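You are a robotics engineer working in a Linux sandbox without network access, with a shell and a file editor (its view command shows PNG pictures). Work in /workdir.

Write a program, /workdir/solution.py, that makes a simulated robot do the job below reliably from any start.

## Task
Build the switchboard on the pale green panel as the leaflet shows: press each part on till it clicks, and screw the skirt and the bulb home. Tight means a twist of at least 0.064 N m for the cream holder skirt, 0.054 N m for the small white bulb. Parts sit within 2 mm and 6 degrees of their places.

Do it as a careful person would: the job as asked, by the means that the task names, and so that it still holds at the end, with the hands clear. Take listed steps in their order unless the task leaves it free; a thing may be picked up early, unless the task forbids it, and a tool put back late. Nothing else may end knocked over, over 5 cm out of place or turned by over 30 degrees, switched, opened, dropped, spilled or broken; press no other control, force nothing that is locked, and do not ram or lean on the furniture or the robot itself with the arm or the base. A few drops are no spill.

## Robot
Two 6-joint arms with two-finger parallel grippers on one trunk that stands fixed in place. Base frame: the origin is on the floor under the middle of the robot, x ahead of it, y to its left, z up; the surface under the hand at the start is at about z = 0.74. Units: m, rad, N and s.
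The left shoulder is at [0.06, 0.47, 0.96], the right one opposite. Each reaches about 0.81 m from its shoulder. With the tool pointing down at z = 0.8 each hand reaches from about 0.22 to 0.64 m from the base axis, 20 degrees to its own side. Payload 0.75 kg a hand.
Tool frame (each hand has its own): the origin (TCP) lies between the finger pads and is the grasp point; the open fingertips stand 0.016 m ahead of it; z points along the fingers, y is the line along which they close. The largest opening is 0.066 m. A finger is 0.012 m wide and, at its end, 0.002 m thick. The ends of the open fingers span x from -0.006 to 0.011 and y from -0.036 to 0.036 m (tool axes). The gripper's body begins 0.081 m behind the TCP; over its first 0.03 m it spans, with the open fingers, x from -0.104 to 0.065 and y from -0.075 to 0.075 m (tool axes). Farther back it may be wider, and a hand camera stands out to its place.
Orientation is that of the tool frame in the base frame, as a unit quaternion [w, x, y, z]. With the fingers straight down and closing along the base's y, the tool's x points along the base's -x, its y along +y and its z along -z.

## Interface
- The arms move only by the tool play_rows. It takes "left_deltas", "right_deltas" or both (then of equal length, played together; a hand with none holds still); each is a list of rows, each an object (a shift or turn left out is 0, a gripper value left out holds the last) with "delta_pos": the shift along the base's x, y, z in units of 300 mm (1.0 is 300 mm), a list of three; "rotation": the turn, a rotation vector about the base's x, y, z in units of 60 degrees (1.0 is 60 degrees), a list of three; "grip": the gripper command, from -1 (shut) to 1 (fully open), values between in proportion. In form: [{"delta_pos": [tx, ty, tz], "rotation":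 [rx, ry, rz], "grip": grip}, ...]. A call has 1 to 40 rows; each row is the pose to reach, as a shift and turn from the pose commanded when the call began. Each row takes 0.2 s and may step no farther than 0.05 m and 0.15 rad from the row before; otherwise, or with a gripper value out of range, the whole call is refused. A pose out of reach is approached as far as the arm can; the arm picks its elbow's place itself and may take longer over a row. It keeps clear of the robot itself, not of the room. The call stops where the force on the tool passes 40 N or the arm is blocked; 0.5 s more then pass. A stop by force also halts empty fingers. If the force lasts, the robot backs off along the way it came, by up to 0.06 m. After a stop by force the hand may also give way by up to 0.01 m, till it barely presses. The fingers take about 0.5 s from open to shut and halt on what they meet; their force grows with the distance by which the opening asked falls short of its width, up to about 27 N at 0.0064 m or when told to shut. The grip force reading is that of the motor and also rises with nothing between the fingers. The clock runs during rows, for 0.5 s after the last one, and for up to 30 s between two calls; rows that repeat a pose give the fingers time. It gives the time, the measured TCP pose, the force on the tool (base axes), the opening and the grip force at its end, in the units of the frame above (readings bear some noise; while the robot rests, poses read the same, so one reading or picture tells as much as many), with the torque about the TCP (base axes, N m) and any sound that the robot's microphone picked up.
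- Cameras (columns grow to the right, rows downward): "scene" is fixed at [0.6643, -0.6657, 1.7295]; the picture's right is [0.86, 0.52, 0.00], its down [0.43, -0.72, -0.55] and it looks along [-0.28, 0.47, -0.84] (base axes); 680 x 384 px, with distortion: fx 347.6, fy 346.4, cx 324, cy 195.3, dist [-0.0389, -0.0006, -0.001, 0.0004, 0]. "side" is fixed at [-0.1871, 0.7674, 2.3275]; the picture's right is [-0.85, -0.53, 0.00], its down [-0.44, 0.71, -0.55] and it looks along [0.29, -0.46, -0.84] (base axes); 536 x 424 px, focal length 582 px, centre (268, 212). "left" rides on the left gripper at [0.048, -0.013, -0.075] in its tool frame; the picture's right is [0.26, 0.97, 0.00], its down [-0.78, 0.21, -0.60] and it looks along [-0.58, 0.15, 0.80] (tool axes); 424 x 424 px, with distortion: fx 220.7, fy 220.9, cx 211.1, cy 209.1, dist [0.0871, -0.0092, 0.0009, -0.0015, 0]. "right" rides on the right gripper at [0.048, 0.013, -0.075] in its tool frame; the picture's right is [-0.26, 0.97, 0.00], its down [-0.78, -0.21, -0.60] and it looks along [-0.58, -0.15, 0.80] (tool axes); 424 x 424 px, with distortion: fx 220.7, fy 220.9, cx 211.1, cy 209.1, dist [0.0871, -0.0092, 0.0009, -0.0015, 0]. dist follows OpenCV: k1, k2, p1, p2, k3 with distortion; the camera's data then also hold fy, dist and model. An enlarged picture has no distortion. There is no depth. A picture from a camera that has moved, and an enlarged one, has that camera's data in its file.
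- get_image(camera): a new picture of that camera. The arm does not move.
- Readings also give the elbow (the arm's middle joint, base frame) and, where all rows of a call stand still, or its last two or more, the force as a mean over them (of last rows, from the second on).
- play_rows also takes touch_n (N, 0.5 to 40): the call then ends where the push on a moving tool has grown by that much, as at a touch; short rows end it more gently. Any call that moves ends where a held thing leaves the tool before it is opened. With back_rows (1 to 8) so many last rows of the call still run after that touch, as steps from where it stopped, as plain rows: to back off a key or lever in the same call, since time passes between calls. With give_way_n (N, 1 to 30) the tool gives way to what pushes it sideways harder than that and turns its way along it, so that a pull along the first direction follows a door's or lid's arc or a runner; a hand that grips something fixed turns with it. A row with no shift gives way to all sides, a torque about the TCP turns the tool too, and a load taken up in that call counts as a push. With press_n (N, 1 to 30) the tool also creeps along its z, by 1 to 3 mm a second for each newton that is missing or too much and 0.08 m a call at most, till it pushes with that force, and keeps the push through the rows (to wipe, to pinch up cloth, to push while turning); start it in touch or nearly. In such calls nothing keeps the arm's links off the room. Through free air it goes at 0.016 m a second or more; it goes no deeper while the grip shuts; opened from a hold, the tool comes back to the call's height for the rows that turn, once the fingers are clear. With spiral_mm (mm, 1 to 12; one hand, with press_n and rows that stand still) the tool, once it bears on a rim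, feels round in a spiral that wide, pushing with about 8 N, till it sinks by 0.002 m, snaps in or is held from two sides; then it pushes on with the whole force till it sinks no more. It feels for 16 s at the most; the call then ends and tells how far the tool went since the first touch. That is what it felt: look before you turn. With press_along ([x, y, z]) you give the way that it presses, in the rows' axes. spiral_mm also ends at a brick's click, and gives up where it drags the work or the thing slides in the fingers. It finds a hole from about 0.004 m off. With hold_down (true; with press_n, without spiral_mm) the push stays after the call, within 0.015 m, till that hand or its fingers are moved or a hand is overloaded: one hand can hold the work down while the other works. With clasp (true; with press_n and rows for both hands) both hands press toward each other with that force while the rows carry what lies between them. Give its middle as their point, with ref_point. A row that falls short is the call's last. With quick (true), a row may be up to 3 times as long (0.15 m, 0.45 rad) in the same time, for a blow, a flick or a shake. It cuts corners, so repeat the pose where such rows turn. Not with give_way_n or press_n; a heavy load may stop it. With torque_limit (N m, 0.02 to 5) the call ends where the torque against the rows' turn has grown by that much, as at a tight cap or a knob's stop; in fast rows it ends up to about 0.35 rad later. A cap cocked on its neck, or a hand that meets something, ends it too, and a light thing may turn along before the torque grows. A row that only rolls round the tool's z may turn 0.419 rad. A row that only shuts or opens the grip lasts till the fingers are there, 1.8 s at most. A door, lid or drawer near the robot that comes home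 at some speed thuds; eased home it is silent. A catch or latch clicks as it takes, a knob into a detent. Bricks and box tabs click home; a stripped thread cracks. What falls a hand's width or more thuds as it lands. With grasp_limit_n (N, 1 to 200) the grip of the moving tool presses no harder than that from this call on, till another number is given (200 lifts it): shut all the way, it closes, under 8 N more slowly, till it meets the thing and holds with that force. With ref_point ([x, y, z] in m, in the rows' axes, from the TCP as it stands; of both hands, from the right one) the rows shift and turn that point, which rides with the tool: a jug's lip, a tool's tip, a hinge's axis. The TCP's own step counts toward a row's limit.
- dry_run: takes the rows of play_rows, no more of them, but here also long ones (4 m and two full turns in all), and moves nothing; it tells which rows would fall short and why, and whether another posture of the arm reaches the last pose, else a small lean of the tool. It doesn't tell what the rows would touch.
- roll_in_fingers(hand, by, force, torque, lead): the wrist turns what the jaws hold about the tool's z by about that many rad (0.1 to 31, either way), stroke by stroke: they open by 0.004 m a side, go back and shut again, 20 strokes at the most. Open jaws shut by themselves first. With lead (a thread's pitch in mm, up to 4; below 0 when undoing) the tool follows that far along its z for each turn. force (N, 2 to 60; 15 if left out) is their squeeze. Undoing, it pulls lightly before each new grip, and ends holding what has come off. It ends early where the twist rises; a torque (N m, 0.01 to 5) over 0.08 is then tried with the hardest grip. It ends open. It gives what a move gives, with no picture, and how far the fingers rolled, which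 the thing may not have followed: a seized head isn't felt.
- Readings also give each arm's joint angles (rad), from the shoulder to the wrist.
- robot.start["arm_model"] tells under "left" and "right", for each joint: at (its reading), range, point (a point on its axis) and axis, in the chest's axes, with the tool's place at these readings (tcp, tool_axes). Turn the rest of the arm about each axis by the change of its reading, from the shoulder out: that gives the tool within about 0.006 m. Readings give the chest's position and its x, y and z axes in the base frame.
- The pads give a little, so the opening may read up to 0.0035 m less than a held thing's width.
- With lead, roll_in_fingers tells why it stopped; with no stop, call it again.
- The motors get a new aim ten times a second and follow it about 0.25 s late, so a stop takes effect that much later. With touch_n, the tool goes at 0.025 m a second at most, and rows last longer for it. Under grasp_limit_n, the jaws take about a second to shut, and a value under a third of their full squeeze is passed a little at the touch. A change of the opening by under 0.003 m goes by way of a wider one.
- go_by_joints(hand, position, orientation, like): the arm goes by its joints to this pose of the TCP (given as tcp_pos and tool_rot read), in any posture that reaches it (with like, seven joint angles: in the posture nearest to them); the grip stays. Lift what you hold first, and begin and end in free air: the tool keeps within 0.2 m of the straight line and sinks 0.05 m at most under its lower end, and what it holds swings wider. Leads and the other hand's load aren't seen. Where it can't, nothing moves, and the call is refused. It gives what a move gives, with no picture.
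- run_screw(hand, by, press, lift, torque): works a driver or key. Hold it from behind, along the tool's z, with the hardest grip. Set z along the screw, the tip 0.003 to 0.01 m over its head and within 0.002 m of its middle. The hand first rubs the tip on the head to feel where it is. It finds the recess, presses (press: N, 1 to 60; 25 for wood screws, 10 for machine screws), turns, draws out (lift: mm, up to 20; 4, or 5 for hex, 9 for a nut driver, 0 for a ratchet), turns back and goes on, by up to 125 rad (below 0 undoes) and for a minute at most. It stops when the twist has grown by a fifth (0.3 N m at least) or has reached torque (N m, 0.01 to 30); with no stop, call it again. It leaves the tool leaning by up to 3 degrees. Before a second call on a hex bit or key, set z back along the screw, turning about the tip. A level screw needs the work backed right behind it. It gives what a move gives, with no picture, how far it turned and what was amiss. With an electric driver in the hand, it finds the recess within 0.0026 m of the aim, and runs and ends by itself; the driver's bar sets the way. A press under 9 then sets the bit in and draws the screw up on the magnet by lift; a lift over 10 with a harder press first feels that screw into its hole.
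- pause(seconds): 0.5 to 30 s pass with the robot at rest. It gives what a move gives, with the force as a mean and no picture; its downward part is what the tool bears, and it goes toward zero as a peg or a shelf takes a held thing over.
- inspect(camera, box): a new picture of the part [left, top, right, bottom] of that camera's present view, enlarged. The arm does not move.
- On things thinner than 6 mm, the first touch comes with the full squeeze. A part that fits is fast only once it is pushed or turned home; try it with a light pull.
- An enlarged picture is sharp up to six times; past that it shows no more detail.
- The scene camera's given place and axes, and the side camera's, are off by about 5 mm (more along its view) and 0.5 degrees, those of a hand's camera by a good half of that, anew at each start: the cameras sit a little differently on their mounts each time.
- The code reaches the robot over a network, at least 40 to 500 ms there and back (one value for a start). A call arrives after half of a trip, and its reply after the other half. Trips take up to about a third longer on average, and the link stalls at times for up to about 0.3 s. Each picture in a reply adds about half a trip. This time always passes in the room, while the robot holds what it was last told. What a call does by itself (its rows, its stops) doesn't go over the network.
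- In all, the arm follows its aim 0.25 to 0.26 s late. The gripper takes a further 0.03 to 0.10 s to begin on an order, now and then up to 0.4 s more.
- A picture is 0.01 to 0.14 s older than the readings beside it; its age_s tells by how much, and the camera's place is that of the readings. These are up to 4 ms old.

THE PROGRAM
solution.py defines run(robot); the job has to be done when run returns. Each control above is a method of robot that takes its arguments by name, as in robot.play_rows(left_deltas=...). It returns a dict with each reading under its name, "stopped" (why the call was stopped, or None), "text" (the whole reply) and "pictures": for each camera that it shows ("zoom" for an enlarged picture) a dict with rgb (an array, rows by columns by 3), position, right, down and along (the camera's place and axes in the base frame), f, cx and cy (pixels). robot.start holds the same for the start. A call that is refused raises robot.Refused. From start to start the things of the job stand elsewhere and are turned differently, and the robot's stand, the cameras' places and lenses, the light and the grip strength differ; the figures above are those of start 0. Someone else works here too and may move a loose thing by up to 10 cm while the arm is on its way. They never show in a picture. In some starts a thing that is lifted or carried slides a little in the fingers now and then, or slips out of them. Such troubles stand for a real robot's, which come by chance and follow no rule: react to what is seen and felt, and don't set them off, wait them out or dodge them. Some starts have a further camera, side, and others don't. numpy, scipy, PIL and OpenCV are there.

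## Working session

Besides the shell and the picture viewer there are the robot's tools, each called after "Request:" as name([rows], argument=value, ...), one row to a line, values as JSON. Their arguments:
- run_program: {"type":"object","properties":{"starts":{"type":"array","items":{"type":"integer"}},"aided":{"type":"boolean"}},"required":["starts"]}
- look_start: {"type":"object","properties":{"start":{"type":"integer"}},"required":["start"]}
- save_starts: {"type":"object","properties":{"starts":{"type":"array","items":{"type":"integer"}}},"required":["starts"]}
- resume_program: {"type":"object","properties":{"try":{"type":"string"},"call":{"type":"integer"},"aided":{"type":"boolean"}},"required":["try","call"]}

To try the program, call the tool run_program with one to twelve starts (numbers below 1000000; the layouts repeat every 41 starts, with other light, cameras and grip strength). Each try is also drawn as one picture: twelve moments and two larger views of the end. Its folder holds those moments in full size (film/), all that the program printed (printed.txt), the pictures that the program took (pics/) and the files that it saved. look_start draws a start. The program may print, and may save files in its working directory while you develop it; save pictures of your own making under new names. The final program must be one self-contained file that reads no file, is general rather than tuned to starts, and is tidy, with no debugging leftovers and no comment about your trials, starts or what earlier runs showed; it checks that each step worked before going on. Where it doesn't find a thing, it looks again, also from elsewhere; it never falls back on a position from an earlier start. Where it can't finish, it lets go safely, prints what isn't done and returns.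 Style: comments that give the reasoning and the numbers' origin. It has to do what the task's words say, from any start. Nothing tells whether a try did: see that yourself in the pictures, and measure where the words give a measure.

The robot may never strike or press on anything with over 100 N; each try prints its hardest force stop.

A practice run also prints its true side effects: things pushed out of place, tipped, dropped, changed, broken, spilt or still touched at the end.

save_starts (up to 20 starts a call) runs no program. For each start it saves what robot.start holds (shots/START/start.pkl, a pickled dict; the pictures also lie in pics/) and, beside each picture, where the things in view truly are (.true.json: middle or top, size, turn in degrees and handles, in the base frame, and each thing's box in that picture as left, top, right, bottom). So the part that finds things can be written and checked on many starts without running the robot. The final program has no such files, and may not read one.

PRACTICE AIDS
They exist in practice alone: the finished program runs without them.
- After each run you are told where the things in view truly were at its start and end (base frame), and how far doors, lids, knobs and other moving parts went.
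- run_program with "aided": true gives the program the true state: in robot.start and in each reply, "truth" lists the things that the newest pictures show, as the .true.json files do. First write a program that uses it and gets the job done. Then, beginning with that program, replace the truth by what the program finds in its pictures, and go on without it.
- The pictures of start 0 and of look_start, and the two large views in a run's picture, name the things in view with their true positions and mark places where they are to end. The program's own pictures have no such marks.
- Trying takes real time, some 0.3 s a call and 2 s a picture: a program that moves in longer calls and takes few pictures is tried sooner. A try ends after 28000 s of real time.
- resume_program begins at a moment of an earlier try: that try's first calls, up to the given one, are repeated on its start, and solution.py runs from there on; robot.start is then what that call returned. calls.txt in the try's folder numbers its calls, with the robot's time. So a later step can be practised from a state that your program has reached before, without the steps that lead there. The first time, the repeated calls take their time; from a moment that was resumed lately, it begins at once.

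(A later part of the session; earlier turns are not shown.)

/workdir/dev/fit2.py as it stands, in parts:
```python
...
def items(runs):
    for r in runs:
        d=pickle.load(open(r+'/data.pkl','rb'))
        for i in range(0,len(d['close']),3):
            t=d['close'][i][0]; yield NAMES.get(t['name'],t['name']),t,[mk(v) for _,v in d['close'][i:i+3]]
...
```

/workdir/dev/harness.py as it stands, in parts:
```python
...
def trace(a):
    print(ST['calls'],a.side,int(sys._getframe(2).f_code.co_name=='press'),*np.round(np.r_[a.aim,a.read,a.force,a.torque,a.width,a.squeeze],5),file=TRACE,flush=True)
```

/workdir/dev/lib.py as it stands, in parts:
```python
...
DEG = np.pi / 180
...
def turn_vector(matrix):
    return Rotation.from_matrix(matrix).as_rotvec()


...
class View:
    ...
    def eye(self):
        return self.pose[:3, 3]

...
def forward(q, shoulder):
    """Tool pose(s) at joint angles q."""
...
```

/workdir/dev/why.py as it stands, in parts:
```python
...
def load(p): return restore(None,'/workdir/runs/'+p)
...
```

```bash
cd /workdir; cat src/k_screw.py src/l_job.py dev/harness.py dev/m_job.py dev/cfg.py dev/why.py
```

```text
# ---------------------------------------------------------------------------------------------
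# Screwing
# ---------------------------------------------------------------------------------------------

PITCHES = {"skirt": 2.5 * MM, "bulb": 3.6 * MM}
# The wrist's friction reads as up to 0.03 N m, so this reading is over the 0.064 that is asked.
TIGHT = 0.105
# At this grip (N) the fingers slip at about 0.15 N m, before the holder's catch gives at 0.2.
TWISTING_GRIP = 10
# Strokes are planned in notches of three rows.
NOTCH, ROW_TURN = 15 * DEG, 5 * DEG


def twist_on(arm):
    """The twist about the vertical against a clockwise turn, as the last joint feels it."""
    along = arm.read_pose[:3, 2]
    return arm.torque @ along / along[2]


class Screwing(Hands):
    """Turns a part about its own axis, so the hand may lean as far as its reach needs."""

    def set_on(self, hold, seat, step):
        """Lower the part onto the start of its thread."""
        seat = self.line_up(hold, seat, step.depth)
        if not self.slide_in(hold, seat, step.bearing + 2 * MM):
            raise Trouble(f"the {hold.thing.name} does not go down onto its thread")
        # Aiming 3 mm too low presses with about 4 N.
        hold.arm.steer(shifted(seat @ hold.grasp, (step.bearing - 3 * MM) * UP), hold.foot, free=False)
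        state(hold.arm, hold.grasp, seat, 'on')  #DEV
        hold.thing.seated = True
        hold.arm.relax()

    def plan_strokes(self, thing, seat):
        """The arm, the grasp at which a stroke begins, its width, and the stroke's angle."""
        grasps, best = Grasps(thing.kind), (np.inf,)
        held = thing.kind.turns[::-1, None] @ grasps.poses
        openings = np.tile(grasps.widths + TAKING_GAP, len(held))
        for arm in self.arms:
            costs = rate_poses(arm, (seat @ held).reshape(-1, 4, 4), openings, self.room.solids(arm, thing))
            costs = worst = costs.reshape(held.shape[:2]) + grasps.costs
            q = arm.joints_for(seat @ held)
            # From one notch to the next no joint may have to swing round.
            costs = np.where(np.abs(q - np.roll(q, 1, 0)).max(-1) < 3 * NOTCH, costs, np.inf)
            for notches in range(1, 9):
                worst = np.maximum(worst, np.roll(costs, -notches, 0))
                first, k = np.unravel_index(worst.argmin(), worst.shape)
                best = min(best, (worst[first, k] + 30 / notches, arm, held[first, k], grasps.widths[k],
                                  notches * NOTCH), key=lambda choice: choice[0])
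        if not np.isfinite(best[0]):
            raise Trouble(f"no hand can turn the {thing.name}")
        log('  strokes', best[1].name, 'cost %.1f lean %.0f angle %.0f' % (best[0], angle_between(best[2][:3, 2], -UP) / DEG, best[4] / DEG))  #DEV
        return best[1:]

    def stroke(self, hold, seat, height, angle, grip):
        """Grip the part and turn it clockwise.

        Gives the angle by which the hand turned, and whether it met the twist of a tight part.
        """
        arm, angles = hold.arm, np.linspace(0, angle, int(round(angle / ROW_TURN)) + 1)
        poses = seat @ frame(spin(2, -angles)) @ hold.grasp
        arm.settle(shifted(poses[0], height * UP), PINCH, 1 * MM)
        arm.open_to(0, grasp_limit_n=grip)
        if not hold.firm:
            raise Missing(f"the fingers miss the {hold.thing.name}")
        # The hand follows the thread, 2 mm ahead of it so that it presses with about 3 N.
        heights = hold.height(seat) - 2 * MM - PITCHES[hold.thing.name] * angles / (2 * np.pi)
        aims, _ = arm.aims_for(arm.joints_for(shifted(poses, heights[:, None] * UP))[1:])
        # The robot's own stop on torque comes late and with a jerk, so the twist is read between
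        # short calls instead, the shorter the nearer the part is to home.
        done, rows = 0, 1 if height < 2.5 * MM else 3
        tw, start = [twist_on(arm)], arm.pose  #DEV
        while done < len(aims) and self.loose_catches <= 0 and not (done and twist_on(arm) > TIGHT):
            if arm.play(aims[done:done + rows]):
                raise Trouble(f"the hand is stopped in turning the {hold.thing.name}")
            done += rows
            tw.append(twist_on(arm))  #DEV
        tight = twist_on(arm) > TIGHT
        log('   stroke h %.1f turned %.0f dz %.1f w %.1f sq %.1f' % (height * 1e3, angles[done] / DEG, (arm.pose - start)[2, 3] * 1e3, arm.width * 1e3, arm.squeeze), arm.force, 'tw', *np.round(np.array(tw) * 100).astype(int))  #DEV
        arm.open_to(hold.width + TAKING_GAP, grasp_limit_n=HARDEST)
        return angles[done], tight

    def screw_home(self, thing, home):
        """Turn till the part is down and tight; breaks off, telling so, if a catch lets go."""
        arm, grasp, width, angle = self.plan_strokes(thing, home)
        hold, stops, idle = Hold(arm, thing, grasp, width), 0, 0.0
        self.come_over(arm, thing.pose @ grasp, width + TAKING_GAP)
        seat, astray = self.see_seated(arm, thing, home)
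        self.come_down(arm, shifted(seat @ grasp, astray[2, 3] * UP))
        lowest = astray[2, 3]
        # Five turns leave room for finding the start of the longer thread, which has three.
        for _ in range(int(10 * np.pi / angle) + 4):
            # If the part has stopped sinking without the twist, the fingers slip: grip harder.
            grip = TWISTING_GRIP * min(1 + 0.3 * (idle // np.pi), 1.9)
            turned, tight = self.stroke(hold, seat, astray[2, 3], angle, grip)
            height = max(astray[2, 3] - PITCHES[thing.name] * turned / (2 * np.pi), 0)
            back = np.linspace(turned, 0, int(2 * turned / NOTCH) + 2)
            arm.follow(arm.joints_for(shifted(seat @ frame(spin(2, -back)) @ grasp, height * UP)))
            thing.pose = shifted(home, height * UP)
            seat, astray = self.see_seated(arm, thing, home)
            idle = 0.0 if astray[2, 3] < lowest - 0.5 * MM else idle + turned
            lowest = lowest if idle else astray[2, 3]
            # A hitch in the thread may stop one stroke. The part is tight when the next two
            # reach the twist as well, before the hand has turned by much more than the pads give.
            stops = stops + 1 if tight and turned < 35 * DEG else int(tight)
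            if self.loose_catches > 0 or stops >= 3 and astray[2, 3] < 2.5 * MM:
                self.let_go(arm)
                return self.loose_catches <= 0
        raise Trouble(f"the {thing.name} does not come home")
# ---------------------------------------------------------------------------------------------
# The job
# ---------------------------------------------------------------------------------------------

class Job(Screwing):
    """Works through the leaflet's steps, and picks itself up after trouble."""

    # The part of the present step, once it is in its seat.
    part = None

    def seat_pose(self, step):
        return self.room.panel @ frame(position=np.r_[np.array(SEATS[step.seat]) * MM, step.height])

    def persist(self, action):
        """Repeat an action till it tells that it is done, recovering from what goes wrong.

        It gives up after 24 goes, or when the same thing has gone wrong six times.
        """
        trouble, troubles = None, collections.Counter()
        for _ in range(24):
            try:
                if trouble:
                    self.recover(isinstance(trouble, Missing) and troubles[str(trouble)] > 1)
                trouble = None
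                if action():
                    return
            except (Trouble, self.robot.Refused) as error:
                log('  TROUBLE', error, where())  #DEV
                trouble = error
                troubles[str(error)] += 1
                if troubles[str(error)] >= 6:
                    break
        raise Trouble(trouble or "it does not come to an end")

    def recover(self, part_lost=False):
        """Get clear, and find out how things stand: in the hand, or else under it."""
        arm, hold = self.active, self.hold
        if hold and hold.firm and not hold.thing.seated:
            self.part = None
            hold.failures += 1
            if hold.pose[2, 3] < PANEL_Z + 60 * MM:
                arm.move(self.hover_over(arm, arm.pose, UP, 12 * MM, hold.spots,
                                         self.room.solids(arm, hold.thing)), 0.006)
            if hold.failures < 4:
                self.see_held(hold)
            return
        point = carry(arm.pose, PINCH[None])[0]
        if point[2] < PANEL_Z + 0.09:
            arm.relax()
            self.let_go(arm)
        self.hold = None
        if part_lost and self.part and not self.part.clicked:
            self.part.seated = False
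        gone = [thing for thing in (hold and hold.thing, self.part) if thing and not thing.seated]
        self.room.things = [thing for thing in self.room.things if thing not in gone]
        if self.part in gone:
            self.part = None
        self.find_panel_again()
        self.search_near(point)

    def fetch(self, step):
        """One grasp's worth of the part's way; tells whether it is now in its seat."""
        if not self.hold:
            thing = self.locate(step.part, self.seat_pose(step))
            self.planner = Planner(self.arms, self.room, thing, self.seat_pose(step), self.rng)
            self.take(thing, *self.planner.taking())
        hold = self.hold
        # After three failures with one grasp, the part is put down and taken afresh.
        goal, is_seat = self.planner.placing(hold, self.seat_pose(step), hold.failures < 3)
        if not is_seat:
            self.set_down(hold, goal)
            return False
        try:
            (self.set_on if step.part in PITCHES else self.press_on)(hold, goal, step)
        finally:
            if hold.thing.seated:
                self.part = hold.thing
                self.part.pose = shifted(self.seat_pose(step), step.bearing * (step.part in PITCHES) * UP)
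        self.let_go(hold.arm)
        return True

    def mend(self):
        """Press on parts, the likeliest first, till every catch holds again.

        A catch takes only when its own part is pushed, not by way of what sits on that part. Of
        a stack, the lower part has the longer lever against it and is the likelier to be loose.
        """
        suspects = sorted((thing for thing in self.room.things if thing.clicked), key=lambda thing: (
            np.round(np.linalg.norm((thing.pose - self.part.pose)[:2, 3]), 2), thing.pose[2, 3]))
        stack = sum(np.linalg.norm((thing.pose - self.part.pose)[:2, 3]) < 5 * MM for thing in suspects)
        # Catches take at 10 N or less; more force is only tried once that has failed.
        for thing, most in [(t, 16) for t in suspects[:stack]] + [(t, 24) for t in suspects[:stack + 4]]:
            if self.loose_catches > 0:
                log('  MEND', self.loose_catches, thing.name)  #DEV
                (self.push_home if thing.name in CAPS else self.press_again)(thing, most)
        if self.loose_catches:
            log('  UNBALANCED', self.loose_catches)  #DEV
            self.doubts.append(self.part.name)
            self.due -= self.loose_catches

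    def secure(self, step):
        """Make the part in its seat fast; tells whether it is, with all the others."""
        part = self.part
        if step.part in PITCHES:
            self.mend()
            return self.screw_home(part, self.seat_pose(step))
        for press in (self.push_home, self.press_again):
            if not part.clicked:
                press(part, 24)
        self.mend()
        self.see_seated(self.active, part, part.pose)  #DEV
        return part.clicked

    def do_step(self, step):
        self.part = None
        self.due += step.part not in PITCHES
        self.persist(lambda: (self.part or self.fetch(step)) and self.secure(step))
        self.part.pose = self.seat_pose(step)
        self.wanted.remove(step.part)
import pickle,time,os,sys,traceback,io
np.set_printoptions(precision=2,suppress=True,linewidth=200)
LOG=open('log.txt','w'); ST=dict(n=0,calls=0,t=0,t0=time.time())
def log(*a): print(*a,file=LOG,flush=True)
def draw(shape,pose,v,im,screens=None):
    ids,m=shape.outline(carry(inverse(pose),v.eye[None])[0]); p=carry(pose,shape.edge_points[ids]); k=~hidden(p,v.eye,v.screens if screens is None else screens)
    for a,w in zip(v.project(p[k])[0],m[k]): cv2.circle(im,tuple(np.round(a.clip(-999,999)*16).astype(int)),12,(255,0,255) if w>.5 else (0,255,255),-1,cv2.LINE_AA,4)
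def show(tag,view,items,*words,screens=None):
    ST['n']+=1; im=view.rgb.copy(); name='%03d_%s'%(ST['n'],tag)
    for s,p in items: draw(s,p,view,im,screens)
    cv2.imwrite('ov_'+name+'.jpg',im[...,::-1],[1,88]); log('   ',name,*words)
    pickle.dump(({k:x for k,x in view.__dict__.items() if k not in('tensor','odds')},[p for _,p in items]),open('v_'+name+'.pkl','wb'))
def show_found(job,views,found):
    words=['%s %.0f q%.2f (%.0f %.0f)'%(f.name,angle_between(f.pose[:3,2],UP)/DEG,f.quality,*f.middle[:2]*1e3) for f in found]
    for k,v in enumerate(views): show('see' if len(views)<3 else 'survey',v,[(f.kind.shape,f.pose) for f in found if v.contains(v.project(f.middle)[0],-30)],*(['; '.join(words)] if k==0 else [])) if k==0 or len(views)<3 else pickle.dump(({k:x for k,x in v.__dict__.items() if k not in('tensor','odds')},[]),open('v_%03d_survey%02d.pkl'%(ST['n'],k),'wb'))
def change(a,b,shape): return '%s %s'%((carry(b,shape.middle[None])-carry(a,shape.middle[None]))[0]*1e3,turn_vector(b[:3,:3]@a[:3,:3].T)/DEG)
def extra(reply):
    return [l[:150] for l in reply['text'].split('\n') if not l.startswith(('left_','right_','chest','time','stops so far')) and 'joints allow' not in l]
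def state(arm,grasp,seat,tag):
    d=inverse(seat)@arm.pose@inverse(grasp); log('    ',tag,(seat[:3,:3]@d[:3,3])*1e3,turn_vector(d[:3,:3])/DEG,arm.force,'%.1f'%(arm.width*1e3),extra(arm.reply))
def where():
    tb=sys.exc_info()[2]; fr=traceback.extract_tb(tb) if tb else traceback.extract_stack()
    return '>'.join(f.name for f in fr if f.filename.endswith('solution.py') and f.name not in('run','persist','<lambda>','do_step','f','where','play','follow','advance'))
class Counted:
    def __init__(s,r): s.r=r; s.start=r.start; s.Refused=r.Refused
    def __getattr__(s,n):
        def f(**k):
            if time.time()-ST['t0']>globals().get('CAP',3300): raise SystemError('dev time cap')
            out=getattr(s.r,n)(**k); ST['calls']+=1; ST['t']=out.get('time',ST['t'])
            if out.get('stopped') or 'heard' in out['text']: log('  !! call',ST['calls'],where(),extra(out))
            return out
        return f
def dump(job,tag):
    for a in job.arms: a.reply={k:x for k,x in a.reply.items() if k!='pictures'}
    b=io.BytesIO(); dd={k:x for k,x in job.__dict__.items() if k not in('kinds','planner','part','hold')}
    def pack(o):
        if isinstance(o,Counted): return ('robot',)
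        if isinstance(o,Kind): return ('kind',next(n for n,k in job.kinds.items() if k is o))
        if isinstance(o,(Room,Thing,Solid)): return ('obj',type(o).__name__,{k:pack(x) for k,x in o.__dict__.items()})
        if isinstance(o,Arm): return ('arm',o.name)
        if isinstance(o,list): return ('list',[pack(x) for x in o])
        return ('raw',o)
    pickle.dump((ST['calls'],{a.name:{k:pack(x) for k,x in a.__dict__.items()} for a in job.arms},{k:pack(x) for k,x in dd.items()}),open('state_%s.pkl'%tag,'wb'))
    log('== state',tag,'call',ST['calls'],'t %.0f real %.0f'%(ST['t'],time.time()-ST['t0']))
def restore(robot,path):
    ST['calls'],arms,dd=pickle.load(open(path,'rb')); job=Job.__new__(Job); job.kinds=part_kinds(); A={n:Arm.__new__(Arm) for n in arms}
    def un(p):
        if p[0]=='robot': return robot
        if p[0]=='kind': return job.kinds[p[1]]
        if p[0]=='arm': return A[p[1]]
        if p[0]=='list': return [un(x) for x in p[1]]
        if p[0]=='obj': c=globals()[p[1]]; o=c.__new__(c); o.__dict__.update({k:un(x) for k,x in p[2].items()}); return o
        return p[1]
    for n,d in arms.items(): A[n].__dict__.update({k:un(x) for k,x in d.items()})
    job.__dict__.update({k:un(x) for k,x in dd.items()}); return job
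TRACE=open('trace.txt','w')
def trace(a):
    print(ST['calls'],a.side,int(sys._getframe(2).f_code.co_name=='press'),*np.round(np.r_[a.aim,a.read,a.force,a.torque,a.width,a.squeeze],5),file=TRACE,flush=True)
def run(robot):
    robot=Counted(robot); failed=[]
    try:
        if RESUME: job=restore(robot,'/workdir/runs/'+RESUME)
        else:
            job=Job(robot); job.calibrate(); dump(job,'cal'); job.survey()
        for k in SUB:
            step=STEPS[k]
            if any(STEPS[j].seat==step.seat for j in failed): continue
            dump(job,'%02d'%k); log('=====',tuple(step[:2]))
            try: job.do_step(step)
            except Trouble as e:
                log('STEP FAILED',e); failed.append(k); job.due-=job.loose_catches
                if job.hold or len(failed)>1: raise
        dump(job,'end'); job.travel(job.active,job.parked(job.active)); print('DONE',failed,job.doubts)
    except Exception as e:
        log(traceback.format_exc()); print('FAILED',failed,repr(e)[:100])
    log('cpu %.0f real %.0f'%(time.process_time(),time.time()-ST['t0']))
RESUME=None; SUB=[1,2,3,4,14,16,18]
import sys,os,re; sys.path.insert(0,'/workdir/dev'); os.chdir('/tmp')
import glob
for _f in sorted(glob.glob('/workdir/src/*.py')): exec(compile(open(_f).read(),_f,'exec'))
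exec(open('/workdir/dev/harness.py').read())
def log(*a): print(*a)
def load(p): return restore(None,'/workdir/runs/'+p)
def loadview(p):
    d,poses=pickle.load(open(glob.glob('/workdir/runs/'+p)[0],'rb')); v=View.__new__(View); v.__dict__.update(d); return v,poses
```

```bash
cd /workdir; ls runs | tr '\n' ' '; echo; cat old/src_ctx6/k_screw.py | sed -n 1,200p | sed -n '45,110p'; for d in runs/021_*; do echo $d; grep -nE "stroke|pop|torque|MEND" $d/log.txt | tail -42 | cut -c1-210; done
```

```text
003_start0 004_start0 005_start0 006_start0 007_start0 008_start0 009_start0 009_start20 009_start36 010_start0 011_start0 012_start0 013_start0 014_start0 015_start0 016_start0 017_start12 017_start16 017_start3 017_start6 018_start12 018_start6 019_start12 019_start3 019_start6 020_start12 020_start16 020_start3 020_start6 021_start2 021_start20 021_start3 021_start36 021_start6 022_start13 022_start17 022_start2 022_start21 022_start25 022_start3 022_start36 022_start8 
        if not np.isfinite(best[0]):
            raise Trouble(f"no hand can turn the {thing.name}")
        log('  strokes', best[1].name, 'cost %.1f lean %.0f angle %.0f' % (best[0], angle_between(best[2][:3, 2], -UP) / DEG, best[4] / DEG))  #DEV
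        return best[1:]

    def stroke(self, hold, seat, height, angle):
        """Grip the part and turn it clockwise.

        Gives the angle by which the hand turned, and whether the twist stopped it.
        """
        arm, angles = hold.arm, np.linspace(0, angle, int(round(angle / ROW_TURN)) + 1)
        poses = seat @ frame(spin(2, -angles)) @ hold.grasp
        arm.settle(shifted(poses[0], height * UP), PINCH, 1 * MM)
        arm.open_to(0, grasp_limit_n=TWISTING_GRIP)
        start = arm.pose  #DEV
        if not hold.firm:
            raise Missing(f"the fingers miss the {hold.thing.name}")
        # The hand follows the thread, 2 mm ahead of it so that it presses with about 3 N.
        heights = np.maximum(height - PITCHES[hold.thing.name] * angles / (2 * np.pi), 0) - 2 * MM
        aims, _ = arm.aims_for(arm.joints_for(shifted(poses, heights[:, None] * UP))[1:])
        t0 = arm.torque  #DEV
        stopped = arm.play(aims, torque_limit=TIGHT)
        turned = angles[np.argmin([gap(arm.pose, pose)[1] for pose in poses])]
        log('   stroke h %.1f turned %.0f dz %.1f tw %.2f>%.2f w %.1f' % (height * 1e3, turned / DEG, (arm.pose - start)[2, 3] * 1e3, t0[2], arm.torque[2], arm.width * 1e3), arm.force, stopped and stopped[:60])  #DEV
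        if stopped and "torque" not in stopped:
            raise Trouble(stopped)
        arm.open_to(hold.width + TAKING_GAP, grasp_limit_n=HARDEST)
        return turned, bool(stopped)

    def screw_home(self, thing, home):
        """Turn till the part is down and tight; breaks off, telling so, if a catch lets go."""
        arm, grasp, width, angle = self.plan_strokes(thing, home)
        hold, stops = Hold(arm, thing, grasp, width), 0
        self.come_over(arm, thing.pose @ grasp, width + TAKING_GAP)
        seat, astray = self.see_seated(arm, thing, home)
        self.come_down(arm, shifted(seat @ grasp, astray[2, 3] * UP))
        # Four turns are half as many again as the longer thread has.
        for _ in range(int(8 * np.pi / angle) + 4):
            turned, stopped = self.stroke(hold, seat, astray[2, 3], angle)
            height = max(astray[2, 3] - PITCHES[thing.name] * turned / (2 * np.pi), 0)
            back = np.linspace(turned, 0, int(2 * turned / NOTCH) + 2)
            arm.follow(arm.joints_for(shifted(seat @ frame(spin(2, -back)) @ grasp, height * UP)))
            log('    lag', (arm.read - arm.aim) / DEG)  #DEV
            thing.pose = shifted(home, height * UP)
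            seat, astray = self.see_seated(arm, thing, home)
            # A hitch in the thread may stop one stroke. The part is tight when the next two
            # reach the twist as well, before the hand has turned by much more than the pads give.
            stops = stops + 1 if stopped and (turned < 15 * DEG or not stops) else int(stopped)
            if self.loose_catches > 0 or stops >= 3 and astray[2, 3] < 2.5 * MM:
                self.let_go(arm)
                return self.loose_catches <= 0
        raise Trouble(f"the {thing.name} does not come home")
runs/021_start2
runs/021_start20
runs/021_start3
555:   stroke h 5.6 turned 120 dz -0.7 tw -0.03>0.00 w 43.8 [-5.2 -3.4  4.2] None
559:   stroke h 5.0 turned 120 dz -0.1 tw -0.05>-0.01 w 44.3 [-5.  -3.4  3.2] None
563:   stroke h 4.1 turned 120 dz -1.5 tw -0.02>0.05 w 43.9 [2.  2.4 3.8] None
567:   stroke h 3.4 turned 120 dz -0.9 tw 0.00>0.02 w 44.0 [-5.2 -3.   4.1] None
571:   stroke h 2.4 turned 120 dz -1.1 tw -0.03>-0.07 w 44.3 [3.1 2.6 6.5] None
575:  !! call 834 secure>screw_home>stroke ['heard: pop', 'stopped in row 16 (right hand): the torque grew by the amount asked; the commanded pose is now the measured one']
576:   stroke h 1.6 turned 42 dz -0.4 tw 0.01>-0.09 w 43.3 [5.7 4.3 1. ] stopped in row 16 (right hand): the torque grew by the amoun
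580:  MEND 1 holder
586:  strokes right cost 3.8 lean 0 angle 120
590:  !! call 858 secure>screw_home>stroke ['heard: pop']
591:   stroke h 0.8 turned 120 dz 0.1 tw 0.01>0.00 w 44.0 [-11.1  -6.3   5.3] None
595:  MEND 1 holder
602:  strokes right cost 3.8 lean 0 angle 120
606:  !! call 891 secure>screw_home>stroke ['stopped in row 15 (right hand): the torque grew by the amount asked; the commanded pose is now the measured one']
607:   stroke h 0.2 turned 42 dz -1.4 tw -0.08>-0.25 w 43.5 [5.  2.6 2. ] stopped in row 15 (right hand): the torque grew by the amoun
611:  !! call 899 secure>screw_home>stroke>open_to ['heard: pop']
612:   stroke h 0.5 turned 120 dz 0.9 tw 0.05>0.02 w 44.7 [-11.4  -6.1   3.5] None
616:  MEND 1 holder
623:  strokes right cost 3.8 lean 0 angle 120
627:  !! call 927 secure>screw_home>stroke ['stopped in row 3 (right hand): the torque grew by the amount asked; the commanded pose is now the measured one']
628:   stroke h 0.1 turned 3 dz -0.1 tw 0.05>-0.14 w 43.4 [6.2 4.3 2.2] stopped in row 3 (right hand): the torque grew by the amount
632:  !! call 932 secure>screw_home>stroke ['stopped in row 5 (right hand): the torque grew by the amount asked; the commanded pose is now the measured one']
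633:   stroke h 0.4 turned 12 dz -0.1 tw 0.02>-0.25 w 43.4 [4.8 2.2 0.9] stopped in row 5 (right hand): the torque grew by the amount
637:  !! call 937 secure>screw_home>stroke ['stopped in row 12 (right hand): the torque grew by the amount asked; the commanded pose is now the measured one']
638:   stroke h 0.4 turned 30 dz -0.1 tw -0.05>-0.25 w 43.1 [4.8 2.1 1.1] stopped in row 12 (right hand): the torque grew by the amoun
642:  !! call 942 secure>screw_home>stroke ['stopped in row 3 (right hand): the torque grew by the amount asked; the commanded pose is now the measured one']
643:   stroke h 0.4 turned 3 dz -0.2 tw 0.03>-0.18 w 43.4 [1.  1.6 1.9] stopped in row 3 (right hand): the torque grew by the amount
647:  !! call 948 secure>screw_home>stroke ['stopped in row 3 (right hand): the torque grew by the amount asked; the commanded pose is now the measured one']
648:   stroke h 0.5 turned 3 dz 0.1 tw -0.05>-0.24 w 43.4 [5.1 3.2 2.3] stopped in row 3 (right hand): the torque grew by the amount
727:  !! call 1056 fetch>set_on>slide_in>steer ['heard: pop']
728:     in2 [ 1.22  0.2  10.47] [-0.11  0.01 -0.09] [-0.8 -0.6  7.1] 42.4 ['heard: pop']
730:  MEND 1 holder
738:  MEND 1 holder
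746:  MEND 1 holder
755:  MEND 1 lamp body
760:  MEND 1 holder
767:  strokes right cost 3.8 lean 0 angle 120
768:  !! call 1135 secure>screw_home>come_over>travel ['heard: pop']
774:  MEND 1 holder
780:  MEND 1 holder
786:  MEND 1 holder
791:  MEND 1 holder
runs/021_start36
runs/021_start6
```

```bash
cd /workdir; cat /tmp/t6.py; cat /tmp/t5.py; cat dev/lg.py; cat build.py
```

```text
exec(open('/workdir/dev/why.py').read())
S=[]
for run in sorted(glob.glob('/workdir/runs/022_*')):
    d=np.loadtxt(run+'/trace.txt'); p=d[d[:,2]==1]
    for g in np.split(p,np.flatnonzero(np.diff(p[:,0])>1)+1):
        if len(g)>=4:
            sh=np.array([.06,0,.96]); q=g[1,9:15]; here,moved=forward(q,sh),forward(q+1e-6*np.eye(6),sh)
            J=np.hstack([carry(moved,PINCH[None])[:,0]-carry(here,PINCH[None]),turn_vector(moved[:,:3,:3]@here[:3,:3].T)]).T/1e-6
            n=np.arange(len(g)-1); sl=lambda y: np.polyfit(n,y[1:],1)[0]
            S.append((run[-2:],J,sl(g[:,9:15]-g[:,3:9]),sl(g[:,9:15]),sl(g[:,15:21]),g[0,21],len(g),q))
print(len(S))
for r,J,de,dq,dF,w,n,q in S[:40]: print(r,n,'w%2.0f'%(w*1e3),'q45',np.round(q[3:5]/DEG),'de',de/DEG,'dq',dq/DEG,'dFz %.1f'%dF[2],'Jz',-J[2,1:5])
pickle.dump(S,open('/tmp/S.pkl','wb'))
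exec(open('/workdir/dev/why.py').read())
run,a,b=sys.argv[1],int(sys.argv[2]),int(sys.argv[3])
d=np.loadtxt('/workdir/runs/'+run+'/trace.txt'); d=d[(d[:,0]>=a)&(d[:,0]<=b)]
sh=np.array([.06,.47*d[0,1],.96]); R=forward(d[:,9:15],sh); A=forward(d[:,3:9],sh); P=carry(R,PINCH[None])[:,0]; PA=carry(A,PINCH[None])[:,0]
np.set_printoptions(precision=1)
for k in range(len(d)): print(int(d[k,0]),(P[k]-P[0])*1e3,'e',np.round((d[k,9:15]-d[k,3:9])/DEG,2).tolist(),'F',d[k,15:18],'T',d[k,18:21].tolist(),'w %.1f %.0f'%(d[k,21]*1e3,d[k,22]),'lean %.1f'%(angle_between(R[k,:3,2],-UP)/DEG))
import sys,re,glob
pat=sys.argv[2] if len(sys.argv)>2 else '.'; 
for f in sorted(glob.glob('/workdir/runs/%s/log.txt'%sys.argv[1])):
    print('##',f.split('/')[-2])
    for l in open(f):
        if re.search(pat,l):
            l=re.sub(r' +',' ',l.strip()).replace('[ ','[').replace(' ]',']').replace(' []','').replace("heard: ","").replace("; the commanded pose is now the measured one","").replace('call ','')
            l=re.sub(r'(\d\.\d)\d+',r'\1',l) if 'share' not in l and 'stroke' not in l else l
            print(l[:170])
import glob,sys,re
src=''.join(open(f).read().rstrip('\n')+'\n\n\n' for f in sorted(glob.glob('/workdir/src/*.py'))).rstrip('\n')+'\n'
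clean=''.join(l for l in src.splitlines(True) if not l.rstrip().endswith('#DEV'))
open('/workdir/dev/lib.py','w').write(clean)
if len(sys.argv)>1: src+='\n\n'+open('/workdir/dev/harness.py').read()+''.join('\n\n'+open(f).read() for f in sys.argv[1:])
else: src=clean
open('/workdir/solution.py','w').write(src); compile(src,'solution.py','exec')
```

```bash
cd /workdir; cat > /tmp/t7.py <<'E'
exec(open('/workdir/dev/why.py').read())
X=[];Y=[];RID=[]
for run in sorted(glob.glob('/workdir/runs/022_*')):
    d=np.loadtxt(run+'/trace.txt')
    sh=np.array([.06,0,.96]); tau=[]
    for r in d:
        q=r[9:15]; here,moved=forward(q,sh),forward(q+1e-6*np.eye(6),sh)
        J=np.hstack([moved[:,:3,3]-here[:3,3],turn_vector(moved[:,:3,:3]@here[:3,:3].T)]).T/1e-6
        tau.append(J.T@r[15:21])
    tau=np.array(tau); e=d[:,9:15]-d[:,3:9]
    ok=(np.diff(d[:,0])==1)&(np.diff(d[:,1])==0)&(np.abs(np.diff(d[:,9:15],axis=0)).max(1)<.05)
    pr=ok&((d[1:,2]==1)|(d[:-1,2]==1))
    X.append(np.diff(e,axis=0)[pr]);Y.append(np.diff(tau,axis=0)[pr]);RID+= [run[-2:]]*pr.sum()
X=np.vstack(X);Y=np.vstack(Y);RID=np.array(RID)
print(len(X))
for i in range(6):
    x,y=X[:,i],Y[:,i]
    print(i+1,'sd e %.2f deg sd tau %.3f'%(x.std()/DEG,y.std()),'k(y|x) %.1f k(x|y) %.1f r %.2f'%(x@y/(x@x),y@y/(x@y),np.corrcoef(x,y)[0,1]),[round(x[RID==r]@y[RID==r]/(x[RID==r]@x[RID==r])) for r in np.unique(RID)])
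import matplotlib
E
python3 /tmp/t7.py 2>&1 | grep -v matplotlib | head; python3 /tmp/t6.py | head -42
```

```text
507
1 sd e 0.27 deg sd tau 1.156 k(y|x) 115.4 k(x|y) 522.7 r 0.47 [124, 118, 145, 193, 106, 102, 164, 58]
2 sd e 1.51 deg sd tau 6.259 k(y|x) 169.6 k(x|y) 325.4 r 0.72 [205, 198, 211, 189, 121, 151, 189, 99]
3 sd e 0.63 deg sd tau 5.798 k(y|x) 282.0 k(x|y) 992.8 r 0.53 [338, 338, 398, 218, 227, 273, 433, 103]
4 sd e 1.20 deg sd tau 1.267 k(y|x) 50.1 k(x|y) 72.5 r 0.83 [61, 55, 54, 56, 45, 41, 50, 26]
5 sd e 0.51 deg sd tau 2.599 k(y|x) 105.3 k(x|y) 826.2 r 0.36 [51, 110, 182, 46, 56, 126, 102, 54]
6 sd e 0.32 deg sd tau 0.145 k(y|x) 10.1 k(x|y) 66.6 r 0.39 [5, 11, 18, 8, 16, 16, 11, 4]
Traceback (most recent call last):
  File "/tmp/t7.py", line 19, in <module>
55
13 4 w43 q45 [58. 47.] de [ 0.07 -0.62 -0.31  0.4   0.02  0.2 ] dq [ 0.06  0.03 -0.03 -1.53 -0.22 -0.03] dFz 2.1 Jz [ 0.57  0.31 -0.11 -0.03]
13 4 w 0 q45 [45. 48.] de [ 0.19 -0.68 -0.25  0.56 -0.07 -0.21] dq [ 0.18 -0.16  0.06 -1.23 -0.05 -0.27] dFz 4.2 Jz [ 0.58  0.32 -0.09  0.01]
13 4 w22 q45 [ 2. 74.] de [ 0.01 -0.25 -0.35  0.08  0.02 -0.07] dq [ 0.    0.3  -0.03  0.03 -0.15 -0.07] dFz 2.6 Jz [ 0.55  0.28 -0.01 -0.01]
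13 4 w57 q45 [55. 88.] de [ 0.38 -0.95 -0.31  1.36  0.36  0.43] dq [ 0.38 -0.41 -0.21 -1.45 -0.32  0.36] dFz 6.9 Jz [ 0.47  0.18 -0.14 -0.12]
13 4 w56 q45 [-16.  84.] de [-0.22 -0.54 -0.14 -0.59  0.18  0.04] dq [-0.23 -0.09  0.07  0.58 -0.18  0.05] dFz 4.0 Jz [ 0.5   0.22  0.05 -0.06]
17 5 w43 q45 [-19.  57.] de [-0.17 -0.49 -0.36 -0.27 -0.14 -0.23] dq [-0.19  0.1  -0.02  0.73 -0.   -0.18] dFz 3.1 Jz [0.62 0.34 0.06 0.05]
17 6 w22 q45 [-25.  46.] de [-0.21 -0.5  -0.3  -0.3  -0.19 -0.21] dq [-0.21  0.05  0.01  0.74 -0.16 -0.13] dFz 2.2 Jz [0.55 0.31 0.05 0.04]
17 4 w26 q45 [-1. 64.] de [ 0.   -0.43 -0.26 -0.01 -0.03  0.  ] dq [ 0.    0.01  0.   -0.   -0.01  0.  ] dFz 2.2 Jz [0.56 0.29 0.01 0.01]
17 6 w30 q45 [-0. 55.] de [ 0.01 -0.41 -0.17 -0.01 -0.1   0.03] dq [ 0.01 -0.02  0.07 -0.03 -0.09  0.03] dFz 2.3 Jz [0.49 0.26 0.   0.01]
17 4 w52 q45 [-1. 55.] de [ 0.02 -0.39 -0.23 -0.08 -0.01 -0.03] dq [ 0.01  0.01 -0.   -0.07 -0.03 -0.03] dFz 4.7 Jz [0.49 0.25 0.01 0.  ]
t2 4 w26 q45 [-22.  47.] de [-0.17 -0.44 -0.36 -0.41 -0.33 -0.13] dq [-0.16  0.05 -0.06  0.63 -0.13 -0.11] dFz 3.0 Jz [0.59 0.33 0.05 0.05]
t2 6 w22 q45 [-19.  57.] de [-0.21 -0.58 -0.21 -0.47 -0.41 -0.02] dq [-0.2  -0.07  0.1   0.61 -0.2  -0.  ] dFz -1.5 Jz [0.62 0.34 0.05 0.05]
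t2 4 w26 q45 [-21.  54.] de [-0.21 -0.56 -0.3  -0.32 -0.28 -0.19] dq [-0.2  -0.06  0.01  0.8  -0.06 -0.19] dFz 3.2 Jz [0.62 0.34 0.06 0.05]
t2 4 w22 q45 [-19.  55.] de [-0.22 -0.56 -0.29 -0.35 -0.3  -0.02] dq [-0.21 -0.05  0.03  0.71 -0.09 -0.01] dFz 0.3 Jz [0.62 0.34 0.05 0.05]
t2 6 w26 q45 [-20.  53.] de [-0.19 -0.57 -0.25 -0.37 -0.28 -0.07] dq [-0.18 -0.08  0.06  0.7  -0.04 -0.07] dFz -1.7 Jz [0.62 0.34 0.05 0.05]
t2 6 w22 q45 [-19.  56.] de [-0.21 -0.55 -0.3  -0.42 -0.29 -0.1 ] dq [-0.2  -0.04  0.01  0.68 -0.08 -0.08] dFz 3.0 Jz [0.62 0.34 0.06 0.05]
t2 6 w26 q45 [-12.  56.] de [-0.14 -0.51 -0.24 -0.21 -0.26 -0.08] dq [-0.13 -0.04  0.05  0.43 -0.07 -0.08] dFz 2.0 Jz [0.59 0.32 0.03 0.04]
t2 5 w22 q45 [-11.  59.] de [-0.14 -0.49 -0.21 -0.2  -0.28  0.02] dq [-0.13  0.12  0.15  0.45 -0.28  0.07] dFz 3.8 Jz [0.59 0.32 0.03 0.04]
21 4 w 0 q45 [45. 49.] de [ 0.27 -0.67 -0.29  0.61 -0.13  0.01] dq [ 0.28 -0.22  0.   -1.35 -0.13  0.01] dFz 3.9 Jz [ 0.59  0.32 -0.1   0.  ]
21 6 w26 q45 [-10.  55.] de [-0.13 -0.47 -0.32 -0.23 -0.16 -0.15] dq [-0.12  0.   -0.03  0.42  0.04 -0.15] dFz 2.6 Jz [0.59 0.32 0.03 0.04]
21 6 w26 q45 [-7. 58.] de [-0.11 -0.49 -0.28 -0.23 -0.2  -0.18] dq [-0.1   0.05  0.02  0.32 -0.09 -0.16] dFz 3.1 Jz [0.59 0.32 0.02 0.04]
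21 6 w 0 q45 [-9. 57.] de [-0.14 -0.48 -0.33 -0.18 -0.15 -0.05] dq [-0.14  0.   -0.03  0.47  0.05 -0.04] dFz 3.4 Jz [0.6  0.32 0.02 0.04]
21 6 w26 q45 [-9. 55.] de [-0.12 -0.51 -0.23 -0.27 -0.26 -0.12] dq [-0.11 -0.04  0.06  0.38 -0.07 -0.12] dFz 2.6 Jz [0.59 0.32 0.02 0.04]
21 6 w26 q45 [-6. 59.] de [-0.07 -0.48 -0.33 -0.26 -0.08 -0.1 ] dq [-0.07  0.05 -0.03  0.26  0.03 -0.09] dFz 3.8 Jz [0.59 0.32 0.02 0.04]
21 6 w 0 q45 [-9. 58.] de [-0.14 -0.5  -0.27 -0.2  -0.2  -0.02] dq [-0.13 -0.02  0.03  0.44 -0.01 -0.02] dFz 2.7 Jz [0.6  0.32 0.02 0.04]
21 6 w26 q45 [-9. 56.] de [-0.12 -0.49 -0.29 -0.23 -0.17 -0.11] dq [-0.11 -0.01  0.    0.4   0.02 -0.1 ] dFz 3.3 Jz [0.59 0.32 0.02 0.04]
21 6 w26 q45 [-7. 59.] de [-0.13 -0.48 -0.3  -0.18 -0.14 -0.22] dq [-0.12  0.01 -0.01  0.38  0.01 -0.21] dFz 3.0 Jz [0.59 0.32 0.02 0.04]
21 6 w 0 q45 [-9. 57.] de [-0.16 -0.53 -0.27 -0.1  -0.24 -0.08] dq [-0.15 -0.05  0.03  0.55 -0.05 -0.07] dFz -1.8 Jz [0.6  0.32 0.02 0.04]
21 6 w26 q45 [-9. 55.] de [-0.11 -0.5  -0.24 -0.26 -0.23 -0.04] dq [-0.1  -0.03  0.05  0.37 -0.03 -0.04] dFz 2.8 Jz [0.59 0.32 0.02 0.04]
21 6 w26 q45 [-8. 58.] de [-0.12 -0.46 -0.31 -0.19 -0.18 -0.18] dq [-0.11  0.03 -0.02  0.36 -0.02 -0.17] dFz 2.3 Jz [0.59 0.32 0.02 0.04]
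21 6 w 0 q45 [-9. 57.] de [-0.13 -0.47 -0.34 -0.24 -0.16  0.01] dq [-0.13  0.01 -0.04  0.41  0.04  0.02] dFz 3.0 Jz [0.6  0.32 0.02 0.04]
21 6 w26 q45 [-9. 56.] de [-0.12 -0.5  -0.26 -0.25 -0.2  -0.02] dq [-0.11 -0.03  0.03  0.38 -0.   -0.02] dFz 2.7 Jz [0.59 0.32 0.02 0.04]
21 6 w26 q45 [-7. 58.] de [-0.1  -0.53 -0.28 -0.25 -0.17 -0.16] dq [-0.09 -0.    0.03  0.3  -0.05 -0.14] dFz 3.5 Jz [0.59 0.32 0.02 0.04]
21 6 w 0 q45 [-9. 57.] de [-0.13 -0.54 -0.26 -0.14 -0.23 -0.  ] dq [-0.12 -0.06  0.04  0.5  -0.03  0.  ] dFz -2.0 Jz [0.6  0.32 0.02 0.04]
21 6 w26 q45 [-9. 56.] de [-0.12 -0.47 -0.32 -0.23 -0.17 -0.07] dq [-0.11 -0.   -0.03  0.4   0.02 -0.07] dFz 2.6 Jz [0.59 0.32 0.02 0.04]
25 6 w43 q45 [-11.  63.] de [-0.14 -0.53 -0.19 -0.24 -0.23 -0.13] dq [-0.14  0.03  0.13  0.53 -0.19 -0.1 ] dFz 2.3 Jz [0.58 0.31 0.04 0.02]
25 6 w43 q45 [-28.  53.] de [-0.15 -0.57 -0.39 -0.35 -0.01 -0.28] dq [-0.16  0.06 -0.06  1.12  0.04 -0.16] dFz 4.1 Jz [0.6  0.33 0.07 0.03]
25 5 w 0 q45 [-28.  53.] de [-0.23 -0.6  -0.35 -0.46 -0.21  0.07] dq [-0.23 -0.1  -0.03  1.07 -0.02  0.09] dFz 4.0 Jz [0.6  0.33 0.07 0.04]
t3 4 w26 q45 [-26.  41.] de [-0.15 -0.47 -0.29 -0.39 -0.31 -0.28] dq [-0.15  0.02 -0.01  0.52 -0.16 -0.24] dFz 0.4 Jz [0.55 0.31 0.05 0.04]
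t3 5 w22 q45 [-8. 67.] de [-0.04 -0.44 -0.26 -0.13 -0.09 -0.04] dq [-0.05  0.09  0.05  0.14 -0.12 -0.03] dFz 2.3 Jz [0.59 0.31 0.03 0.02]
```

```bash
cd /workdir; cat > /tmp/t8.py <<'E'
exec(open('/workdir/dev/why.py').read())
S=pickle.load(open('/tmp/S.pkl','rb'))
Z=[];E=[];T=[];Q=[];W=[]
for r,J,de,dq,dF,w,n,q in S:
    sh=np.array([.06,0,.96]); here,moved=forward(q,sh),forward(q+1e-6*np.eye(6),sh)
    Jt=np.hstack([moved[:,:3,3]-here[:3,3],turn_vector(moved[:,:3,:3]@here[:3,:3].T)]).T/1e-6
    Z.append(J[2]);E.append(de);T.append(Jt.T@dF);Q.append(dq);W.append((n-2)**1.5)
Z,E,T,Q,W=map(np.array,(Z,E,T,Q,W))
for i in range(6):
    z=Z[:,i] if i in(1,2,3,4) else E[:,i]
    print(i+1,'k %.1f'%((W*z)@T[:,i]/((W*z)@E[:,i])), 'tau/Jz %.2f'%((W*z)@T[:,i]/((W*z)@Z[:,i]+1e-12)),'e/Jz (rad/m) %.4f'%((W*z)@E[:,i]/((W*z)@Z[:,i]+1e-12)),'dq/Jz %.4f'%((W*z)@Q[:,i]/((W*z)@Z[:,i]+1e-12)))
dF=np.array([s[4] for s in S]); print(np.median(dF,0),dF.std(0))
# wrench from deflections with assumed k
for k in ([45,290,250,11,40,11],[100,290,250,55,55,15]):
    print(k,np.median([np.linalg.solve(s[1].T,np.array(k)*s[2]) for s in S],0))
E
python3 /tmp/t8.py; python3 - <<'E'
import pickle
s=pickle.load(open('/workdir/shots/0/start.pkl','rb')); print({k:v for k,v in s['arm_model']['right'].items()})
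E
```

```text
1 k 101.3 tau/Jz 258977081284.19 e/Jz (rad/m) 2555537298.0746 dq/Jz 2501664927.4338
2 k 144.8 tau/Jz 2.32 e/Jz (rad/m) 0.0160 dq/Jz 0.0006
3 k 272.7 tau/Jz 3.85 e/Jz (rad/m) 0.0141 dq/Jz -0.0024
4 k 48.8 tau/Jz 5.89 e/Jz (rad/m) 0.1206 dq/Jz -0.2343
5 k 88.7 tau/Jz 7.95 e/Jz (rad/m) 0.0897 dq/Jz 0.0181
6 k 9.9 tau/Jz -1274.93 e/Jz (rad/m) -128.1526 dq/Jz -110.1999
[ 2.09  1.33  2.6  -0.04  0.    0.02] [4.52 4.03 2.34 0.13 0.12 0.06]
[45, 290, 250, 11, 40, 11] [-1.2  -0.46  4.45  0.17 -0.12  0.07]
[100, 290, 250, 55, 55, 15] [-1.47 -0.66  4.26  0.03 -0.37  0.06]
{'at': [0.8786, 0.14591, 0.0, 1.44583, 0.00017, 1.56172, 0.8765], 'range': [[-3.05433, 3.05433], [-1.81514, 1.22173], [0.0, 0.0], [0.03491, 3.10669], [-3.05433, 3.05433], [-1.8326, 2.19911], [-3.05433, 3.05433]], 'point': [[0.06, -0.47, -0.048], [0.06, -0.47, 0.0], [0.06, -0.47, 0.0], [0.1254, -0.3911, 0.2882], [0.2531, -0.2371, 0.284], [0.3169, -0.1602, 0.2819], [0.3161, -0.1611, 0.1771]], 'axis': [[0.0, 0.0, 1.0], [-0.7698, 0.6383, 0.0], [0.0, 0.0, 0.0], [-0.7698, 0.6383, 0.0], [0.6381, 0.7696, -0.021], [-0.7698, 0.6383, 0.0002], [-0.0078, -0.009, -0.9999]], 'slides': [False, False, False, False, False, False, False], 'tcp': [0.3154, -0.162, 0.0821], 'tool_axes': [[-1.0, -0.0012, 0.007], [-0.0012, 1.0, -0.009], [-0.007, -0.009, -0.9999]]}
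```

```bash
cd /workdir; python3 dev/lg.py '022_start2' '=====|  F[0-9]|!!|relaxed|tips|MEND|plan|place|TROUBLE|seated' | sed -n 1,95p; grep -c "40 N\|force" runs/022_*/log.txt
```

```text
## 022_start2
===== ('white base', 'white base')
plan right total 2.6 pinch [0. 0. 17.] lean 22 in part 23 w 27
!! 131 fetch>press_on>press ['snap']
F4 [0.1 0.1 -0.4] [0.1 0.2 -0.0] [-9.9 -12.2 4.3]
relaxed [1.9 -0.5 1.2] [0.1 -0.1 -0.2] [5.3 6.6 0.8] 25.8
015_seated share 0.78 [-0.15 0.21 0.67] [1.09 -0.61 -0.15]
===== ('brown base', 'brown base')
plan left total 9.5 pinch [0. 0. 11.7] lean 15 in part 15 w 27
place: direct inf via 0.1 + 8.8 [0.4 0.0 0.7] up 1.0
plan right total 2.8 pinch [0. 0. 17.] lean 23 in part 23 w 27
F4 [0.1 -0.1 -0.4] [0.1 0.1 -0.2] [-3.7 -4.2 6.9]
F8 [0.2 -0.1 -0.5] [0.4 0.3 -0.3] [-4.4 -8.2 8.5]
F12 [0.1 0.0 -0.9] [0.7 0.7 -0.7] [7.8 3.4 11.9]
!! 183 fetch>press_on>press ['snap']
F16 [0.5 0.1 -1.7] [1.4 0.9 -1.] [16.3 8. 14.5]
relaxed [2.1 0.3 0.6] [-1.4 -0.6 -1.0] [7.6 5.9 -2.7] 25.8
030_seated share 0.73 [0.06 -0.15 0.3] [-0.26 0.57 -0.5]
===== ('white carrier', 'white base')
plan left total 8.4 pinch [0. 0. 15.5] lean 10 in part 8 w 23
place: direct inf via 0.0 + 8.3 [0.3 0.0 0.7] up 1.0
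plan right total 2.3 pinch [0. 0. 22.] lean 22 in part 23 w 23
F4 [0.1 -0.3 -0.5] [0.0 0.2 -0.3] [-10.4 -13.9 5.9]
F8 [0.2 -0.3 -0.7] [0.4 0.7 -0.4] [0.7 -1.4 9.5]
F12 [0.3 0.1 -1.0] [0.9 0.9 -0.6] [12.4 8.5 13.2]
F16 [0.8 -0.4 -1.6] [1.6 1.2 -1.0] [8.3 0.2 13.8]
F20 [0.8 -0.5 -1.8] [2.0 1.5 -1.3] [22.3 13.8 18.1]
!! 236 fetch>press_on>press ['pop', 'stopped in row 1 (right hand): the force on the tool passed its limit at 40 N (the readings are from after the stop); the commanded p
relaxed [0.9 0.0 6.6] [-2.4 -1.8 -1.8] [-6.1 -5.7 -0.6] 21.8
045_seated share 0.63 [0.02 -0.46 5.92] [0.42 3.34 -1.47]
tips [0.6 0.3 1.6] [-1.9 -1. 5.]
!! 247 secure>push_home>press ['snap']
F4 [-2.5 1.2 -0.7] [0.4 0.8 -0.3] [-7.6 -7.6 6.9]
MEND 1 white base
047_seated share 0.52 [-0.02 0.11 0.37] [0.37 0.03 0.09]
F4 [-0.0 0.0 0.0] [0.1 0.3 -0.0] [-11.9 -14.6 6.8]
F8 [-0.0 0.0 -0.0] [0.2 0.3 -0.1] [1. -1.2 9.3]
F12 [-0.1 0.0 -0.1] [0.9 0.8 -0.7] [14.7 10.6 13.6]
F16 [-0.4 0.0 -0.2] [1.3 1.2 -0.7] [21. 16.2 15.7]
MEND 1 white carrier
049_seated share 0.71 [-0.22 -0.01 6.97] [-0.33 1.99 -1.4]
F4 [0.1 0.0 -0.4] [0.3 0.1 -0.4] [5.7 3.6 8.5]
F8 [0.2 -0.0 -0.8] [0.5 0.4 -0.5] [-2.3 -5.5 10.4]
F12 [0.3 -0.2 -1.0] [1.2 0.8 -0.9] [12.9 8.3 13.4]
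F16 [0.2 -0.4 -1.2] [1.7 1.2 -1.4] [2.8 -4.7 11.]
MEND 1 white base
051_seated share 0.58 [-0.13 0.14 0.74] [-0.12 -0.3 0.1]
F4 [0.1 -0.0 -0.2] [0.0 0.1 0.1] [-6.1 -5.1 8.8]
F8 [0.1 -0.0 -0.3] [0.3 0.3 -0.0] [13.2 12.7 10.5]
F12 [-0.1 -0.0 -0.3] [0.9 0.9 -0.3] [8.7 3.7 12.1]
F16 [-0.4 -0.1 -0.6] [1.7 1.4 -0.8] [15.4 9.5 15.]
F20 [-0.4 -0.4 -0.6] [1.9 1.6 -1.1] [18.1 12.3 17.5]
!! 291 secure>mend>press_again>press ['pop', 'stopped in row 1 (right hand): the force on the tool passed its limit at 40 N (the readings are from after the stop); the co
!! 292 secure>mend>press_again>press>relax ['snap']
MEND 1 white carrier
053_seated share 0.63 [-0.08 -0.18 6.31] [0.68 2.87 -1.51]
F4 [0.1 -0.0 -0.1] [0.4 0.4 -0.4] [-7.4 -9.7 7.2]
F8 [0.0 -0.2 -0.4] [0.7 0.7 -0.7] [0.2 -3.7 10.3]
F12 [0.4 -0.4 -0.9] [1.1 1.0 -1.0] [16.5 12.2 14.1]
F16 [0.5 -0.5 -1.1] [1.6 1.4 -1.2] [21.7 15.4 16.5]
F20 [0.4 -0.6 -1.4] [2.3 1.9 -1.7] [21.6 13.4 20.]
F24 [0.0 -0.6 -1.4] [2.6 2.2 -2.0] [25.8 16.9 22.2]
MEND 1 brown base
055_seated share 0.65 [-0.02 -0.17 -0.03] [-0.6 0.1 -0.6]
F4 [0.0 0.0 -0.1] [-0.0 0.1 0.1] [0.1 -1.6 9.2]
F8 [0.1 0.0 -0.2] [0.1 0.2 -0.1] [5.1 3.6 14.7]
F12 [0.1 0.0 -0.3] [0.3 0.4 -0.1] [10.8 7.2 15.]
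F16 [-0.0 -0.0 -0.4] [0.8 0.7 -0.4] [8.5 4.7 18.2]
F20 [0.0 -0.2 -0.5] [1.0 0.7 -0.5] [19. 11.5 20.2]
F24 [-0.1 -0.2 -0.6] [1.4 1.1 -0.9] [2.5 -3.7 21.9]
057_seated share 0.50 [-0.3 -0.23 5.28] [-0.88 3.48 -2.61]
===== ('brown carrier', 'brown base')
plan left total 7.5 pinch [0. 0. 18.7] lean 0 in part 0 w 23
place: direct inf via 0.0 + 7.2 [0.3 0.0 0.7] up 1.0
plan right total 1.2 pinch [0. 0. 22.] lean 15 in part 15 w 23
F4 [-0.2 0.1 -1.0] [0.2 0.2 -0.2] [-5.8 -6.8 4.7]
F8 [-0.9 -0.2 -2.8] [0.3 0.4 -0.1] [-0.9 -1.6 6.]
F12 [-0.9 -0.3 -4.0] [0.7 0.8 -0.5] [-6.2 -7.1 10.8]
F16 [-1.2 -0.2 -6.3] [1.1 1.1 -0.8] [1.7 -2. 12.1]
!! 377 fetch>press_on>press ['snap']
F20 [-1.9 -0.4 -9.2] [1.4 1.2 -1.0] [19.5 13.6 18.1]
relaxed [-2.3 -0.2 -0.8] [1.2 1.3 -1.0] [8.6 7. -1.6] 21.9
072_seated share 0.76 [-0.42 0.32 -0.12] [1.36 -0.24 -0.67]
===== ('holder', 'holder')
plan right total 0.0 pinch [0. 0. 22.5] lean 0 in part 0 w 31
F4 [-0.5 -0.0 -1.5] [0.1 0.0 -0.] [-8.2 -3.7 4.3]
!! 403 fetch>press_on>press ['snap']
F8 [-0.5 -0.6 -2.4] [-0. -0. -0.] [-2.6 -1. 7.8]
relaxed [-0.3 -1.0 -0.1] [0.1 0.3 0.1] [15.1 8.9 2.8] 30.3
082_seated share 0.80 [-0.27 -0.2 0.95] [0.31 -0.56 -0.08]
===== ('skirt', 'holder')
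plan right total 0.0 pinch [0. 0. 9.5] lean 0 in part 0 w 44
!! 434 fetch>set_on>slide_in>steer ['pop']
MEND 1 holder
092_seated share 0.78 [0.03 0.51 0.48] [0.67 -0.77 0.13]
runs/022_start13/log.txt:0
runs/022_start17/log.txt:0
runs/022_start2/log.txt:2
runs/022_start21/log.txt:2
runs/022_start25/log.txt:0
runs/022_start3/log.txt:0
runs/022_start36/log.txt:2
runs/022_start8/log.txt:4
```

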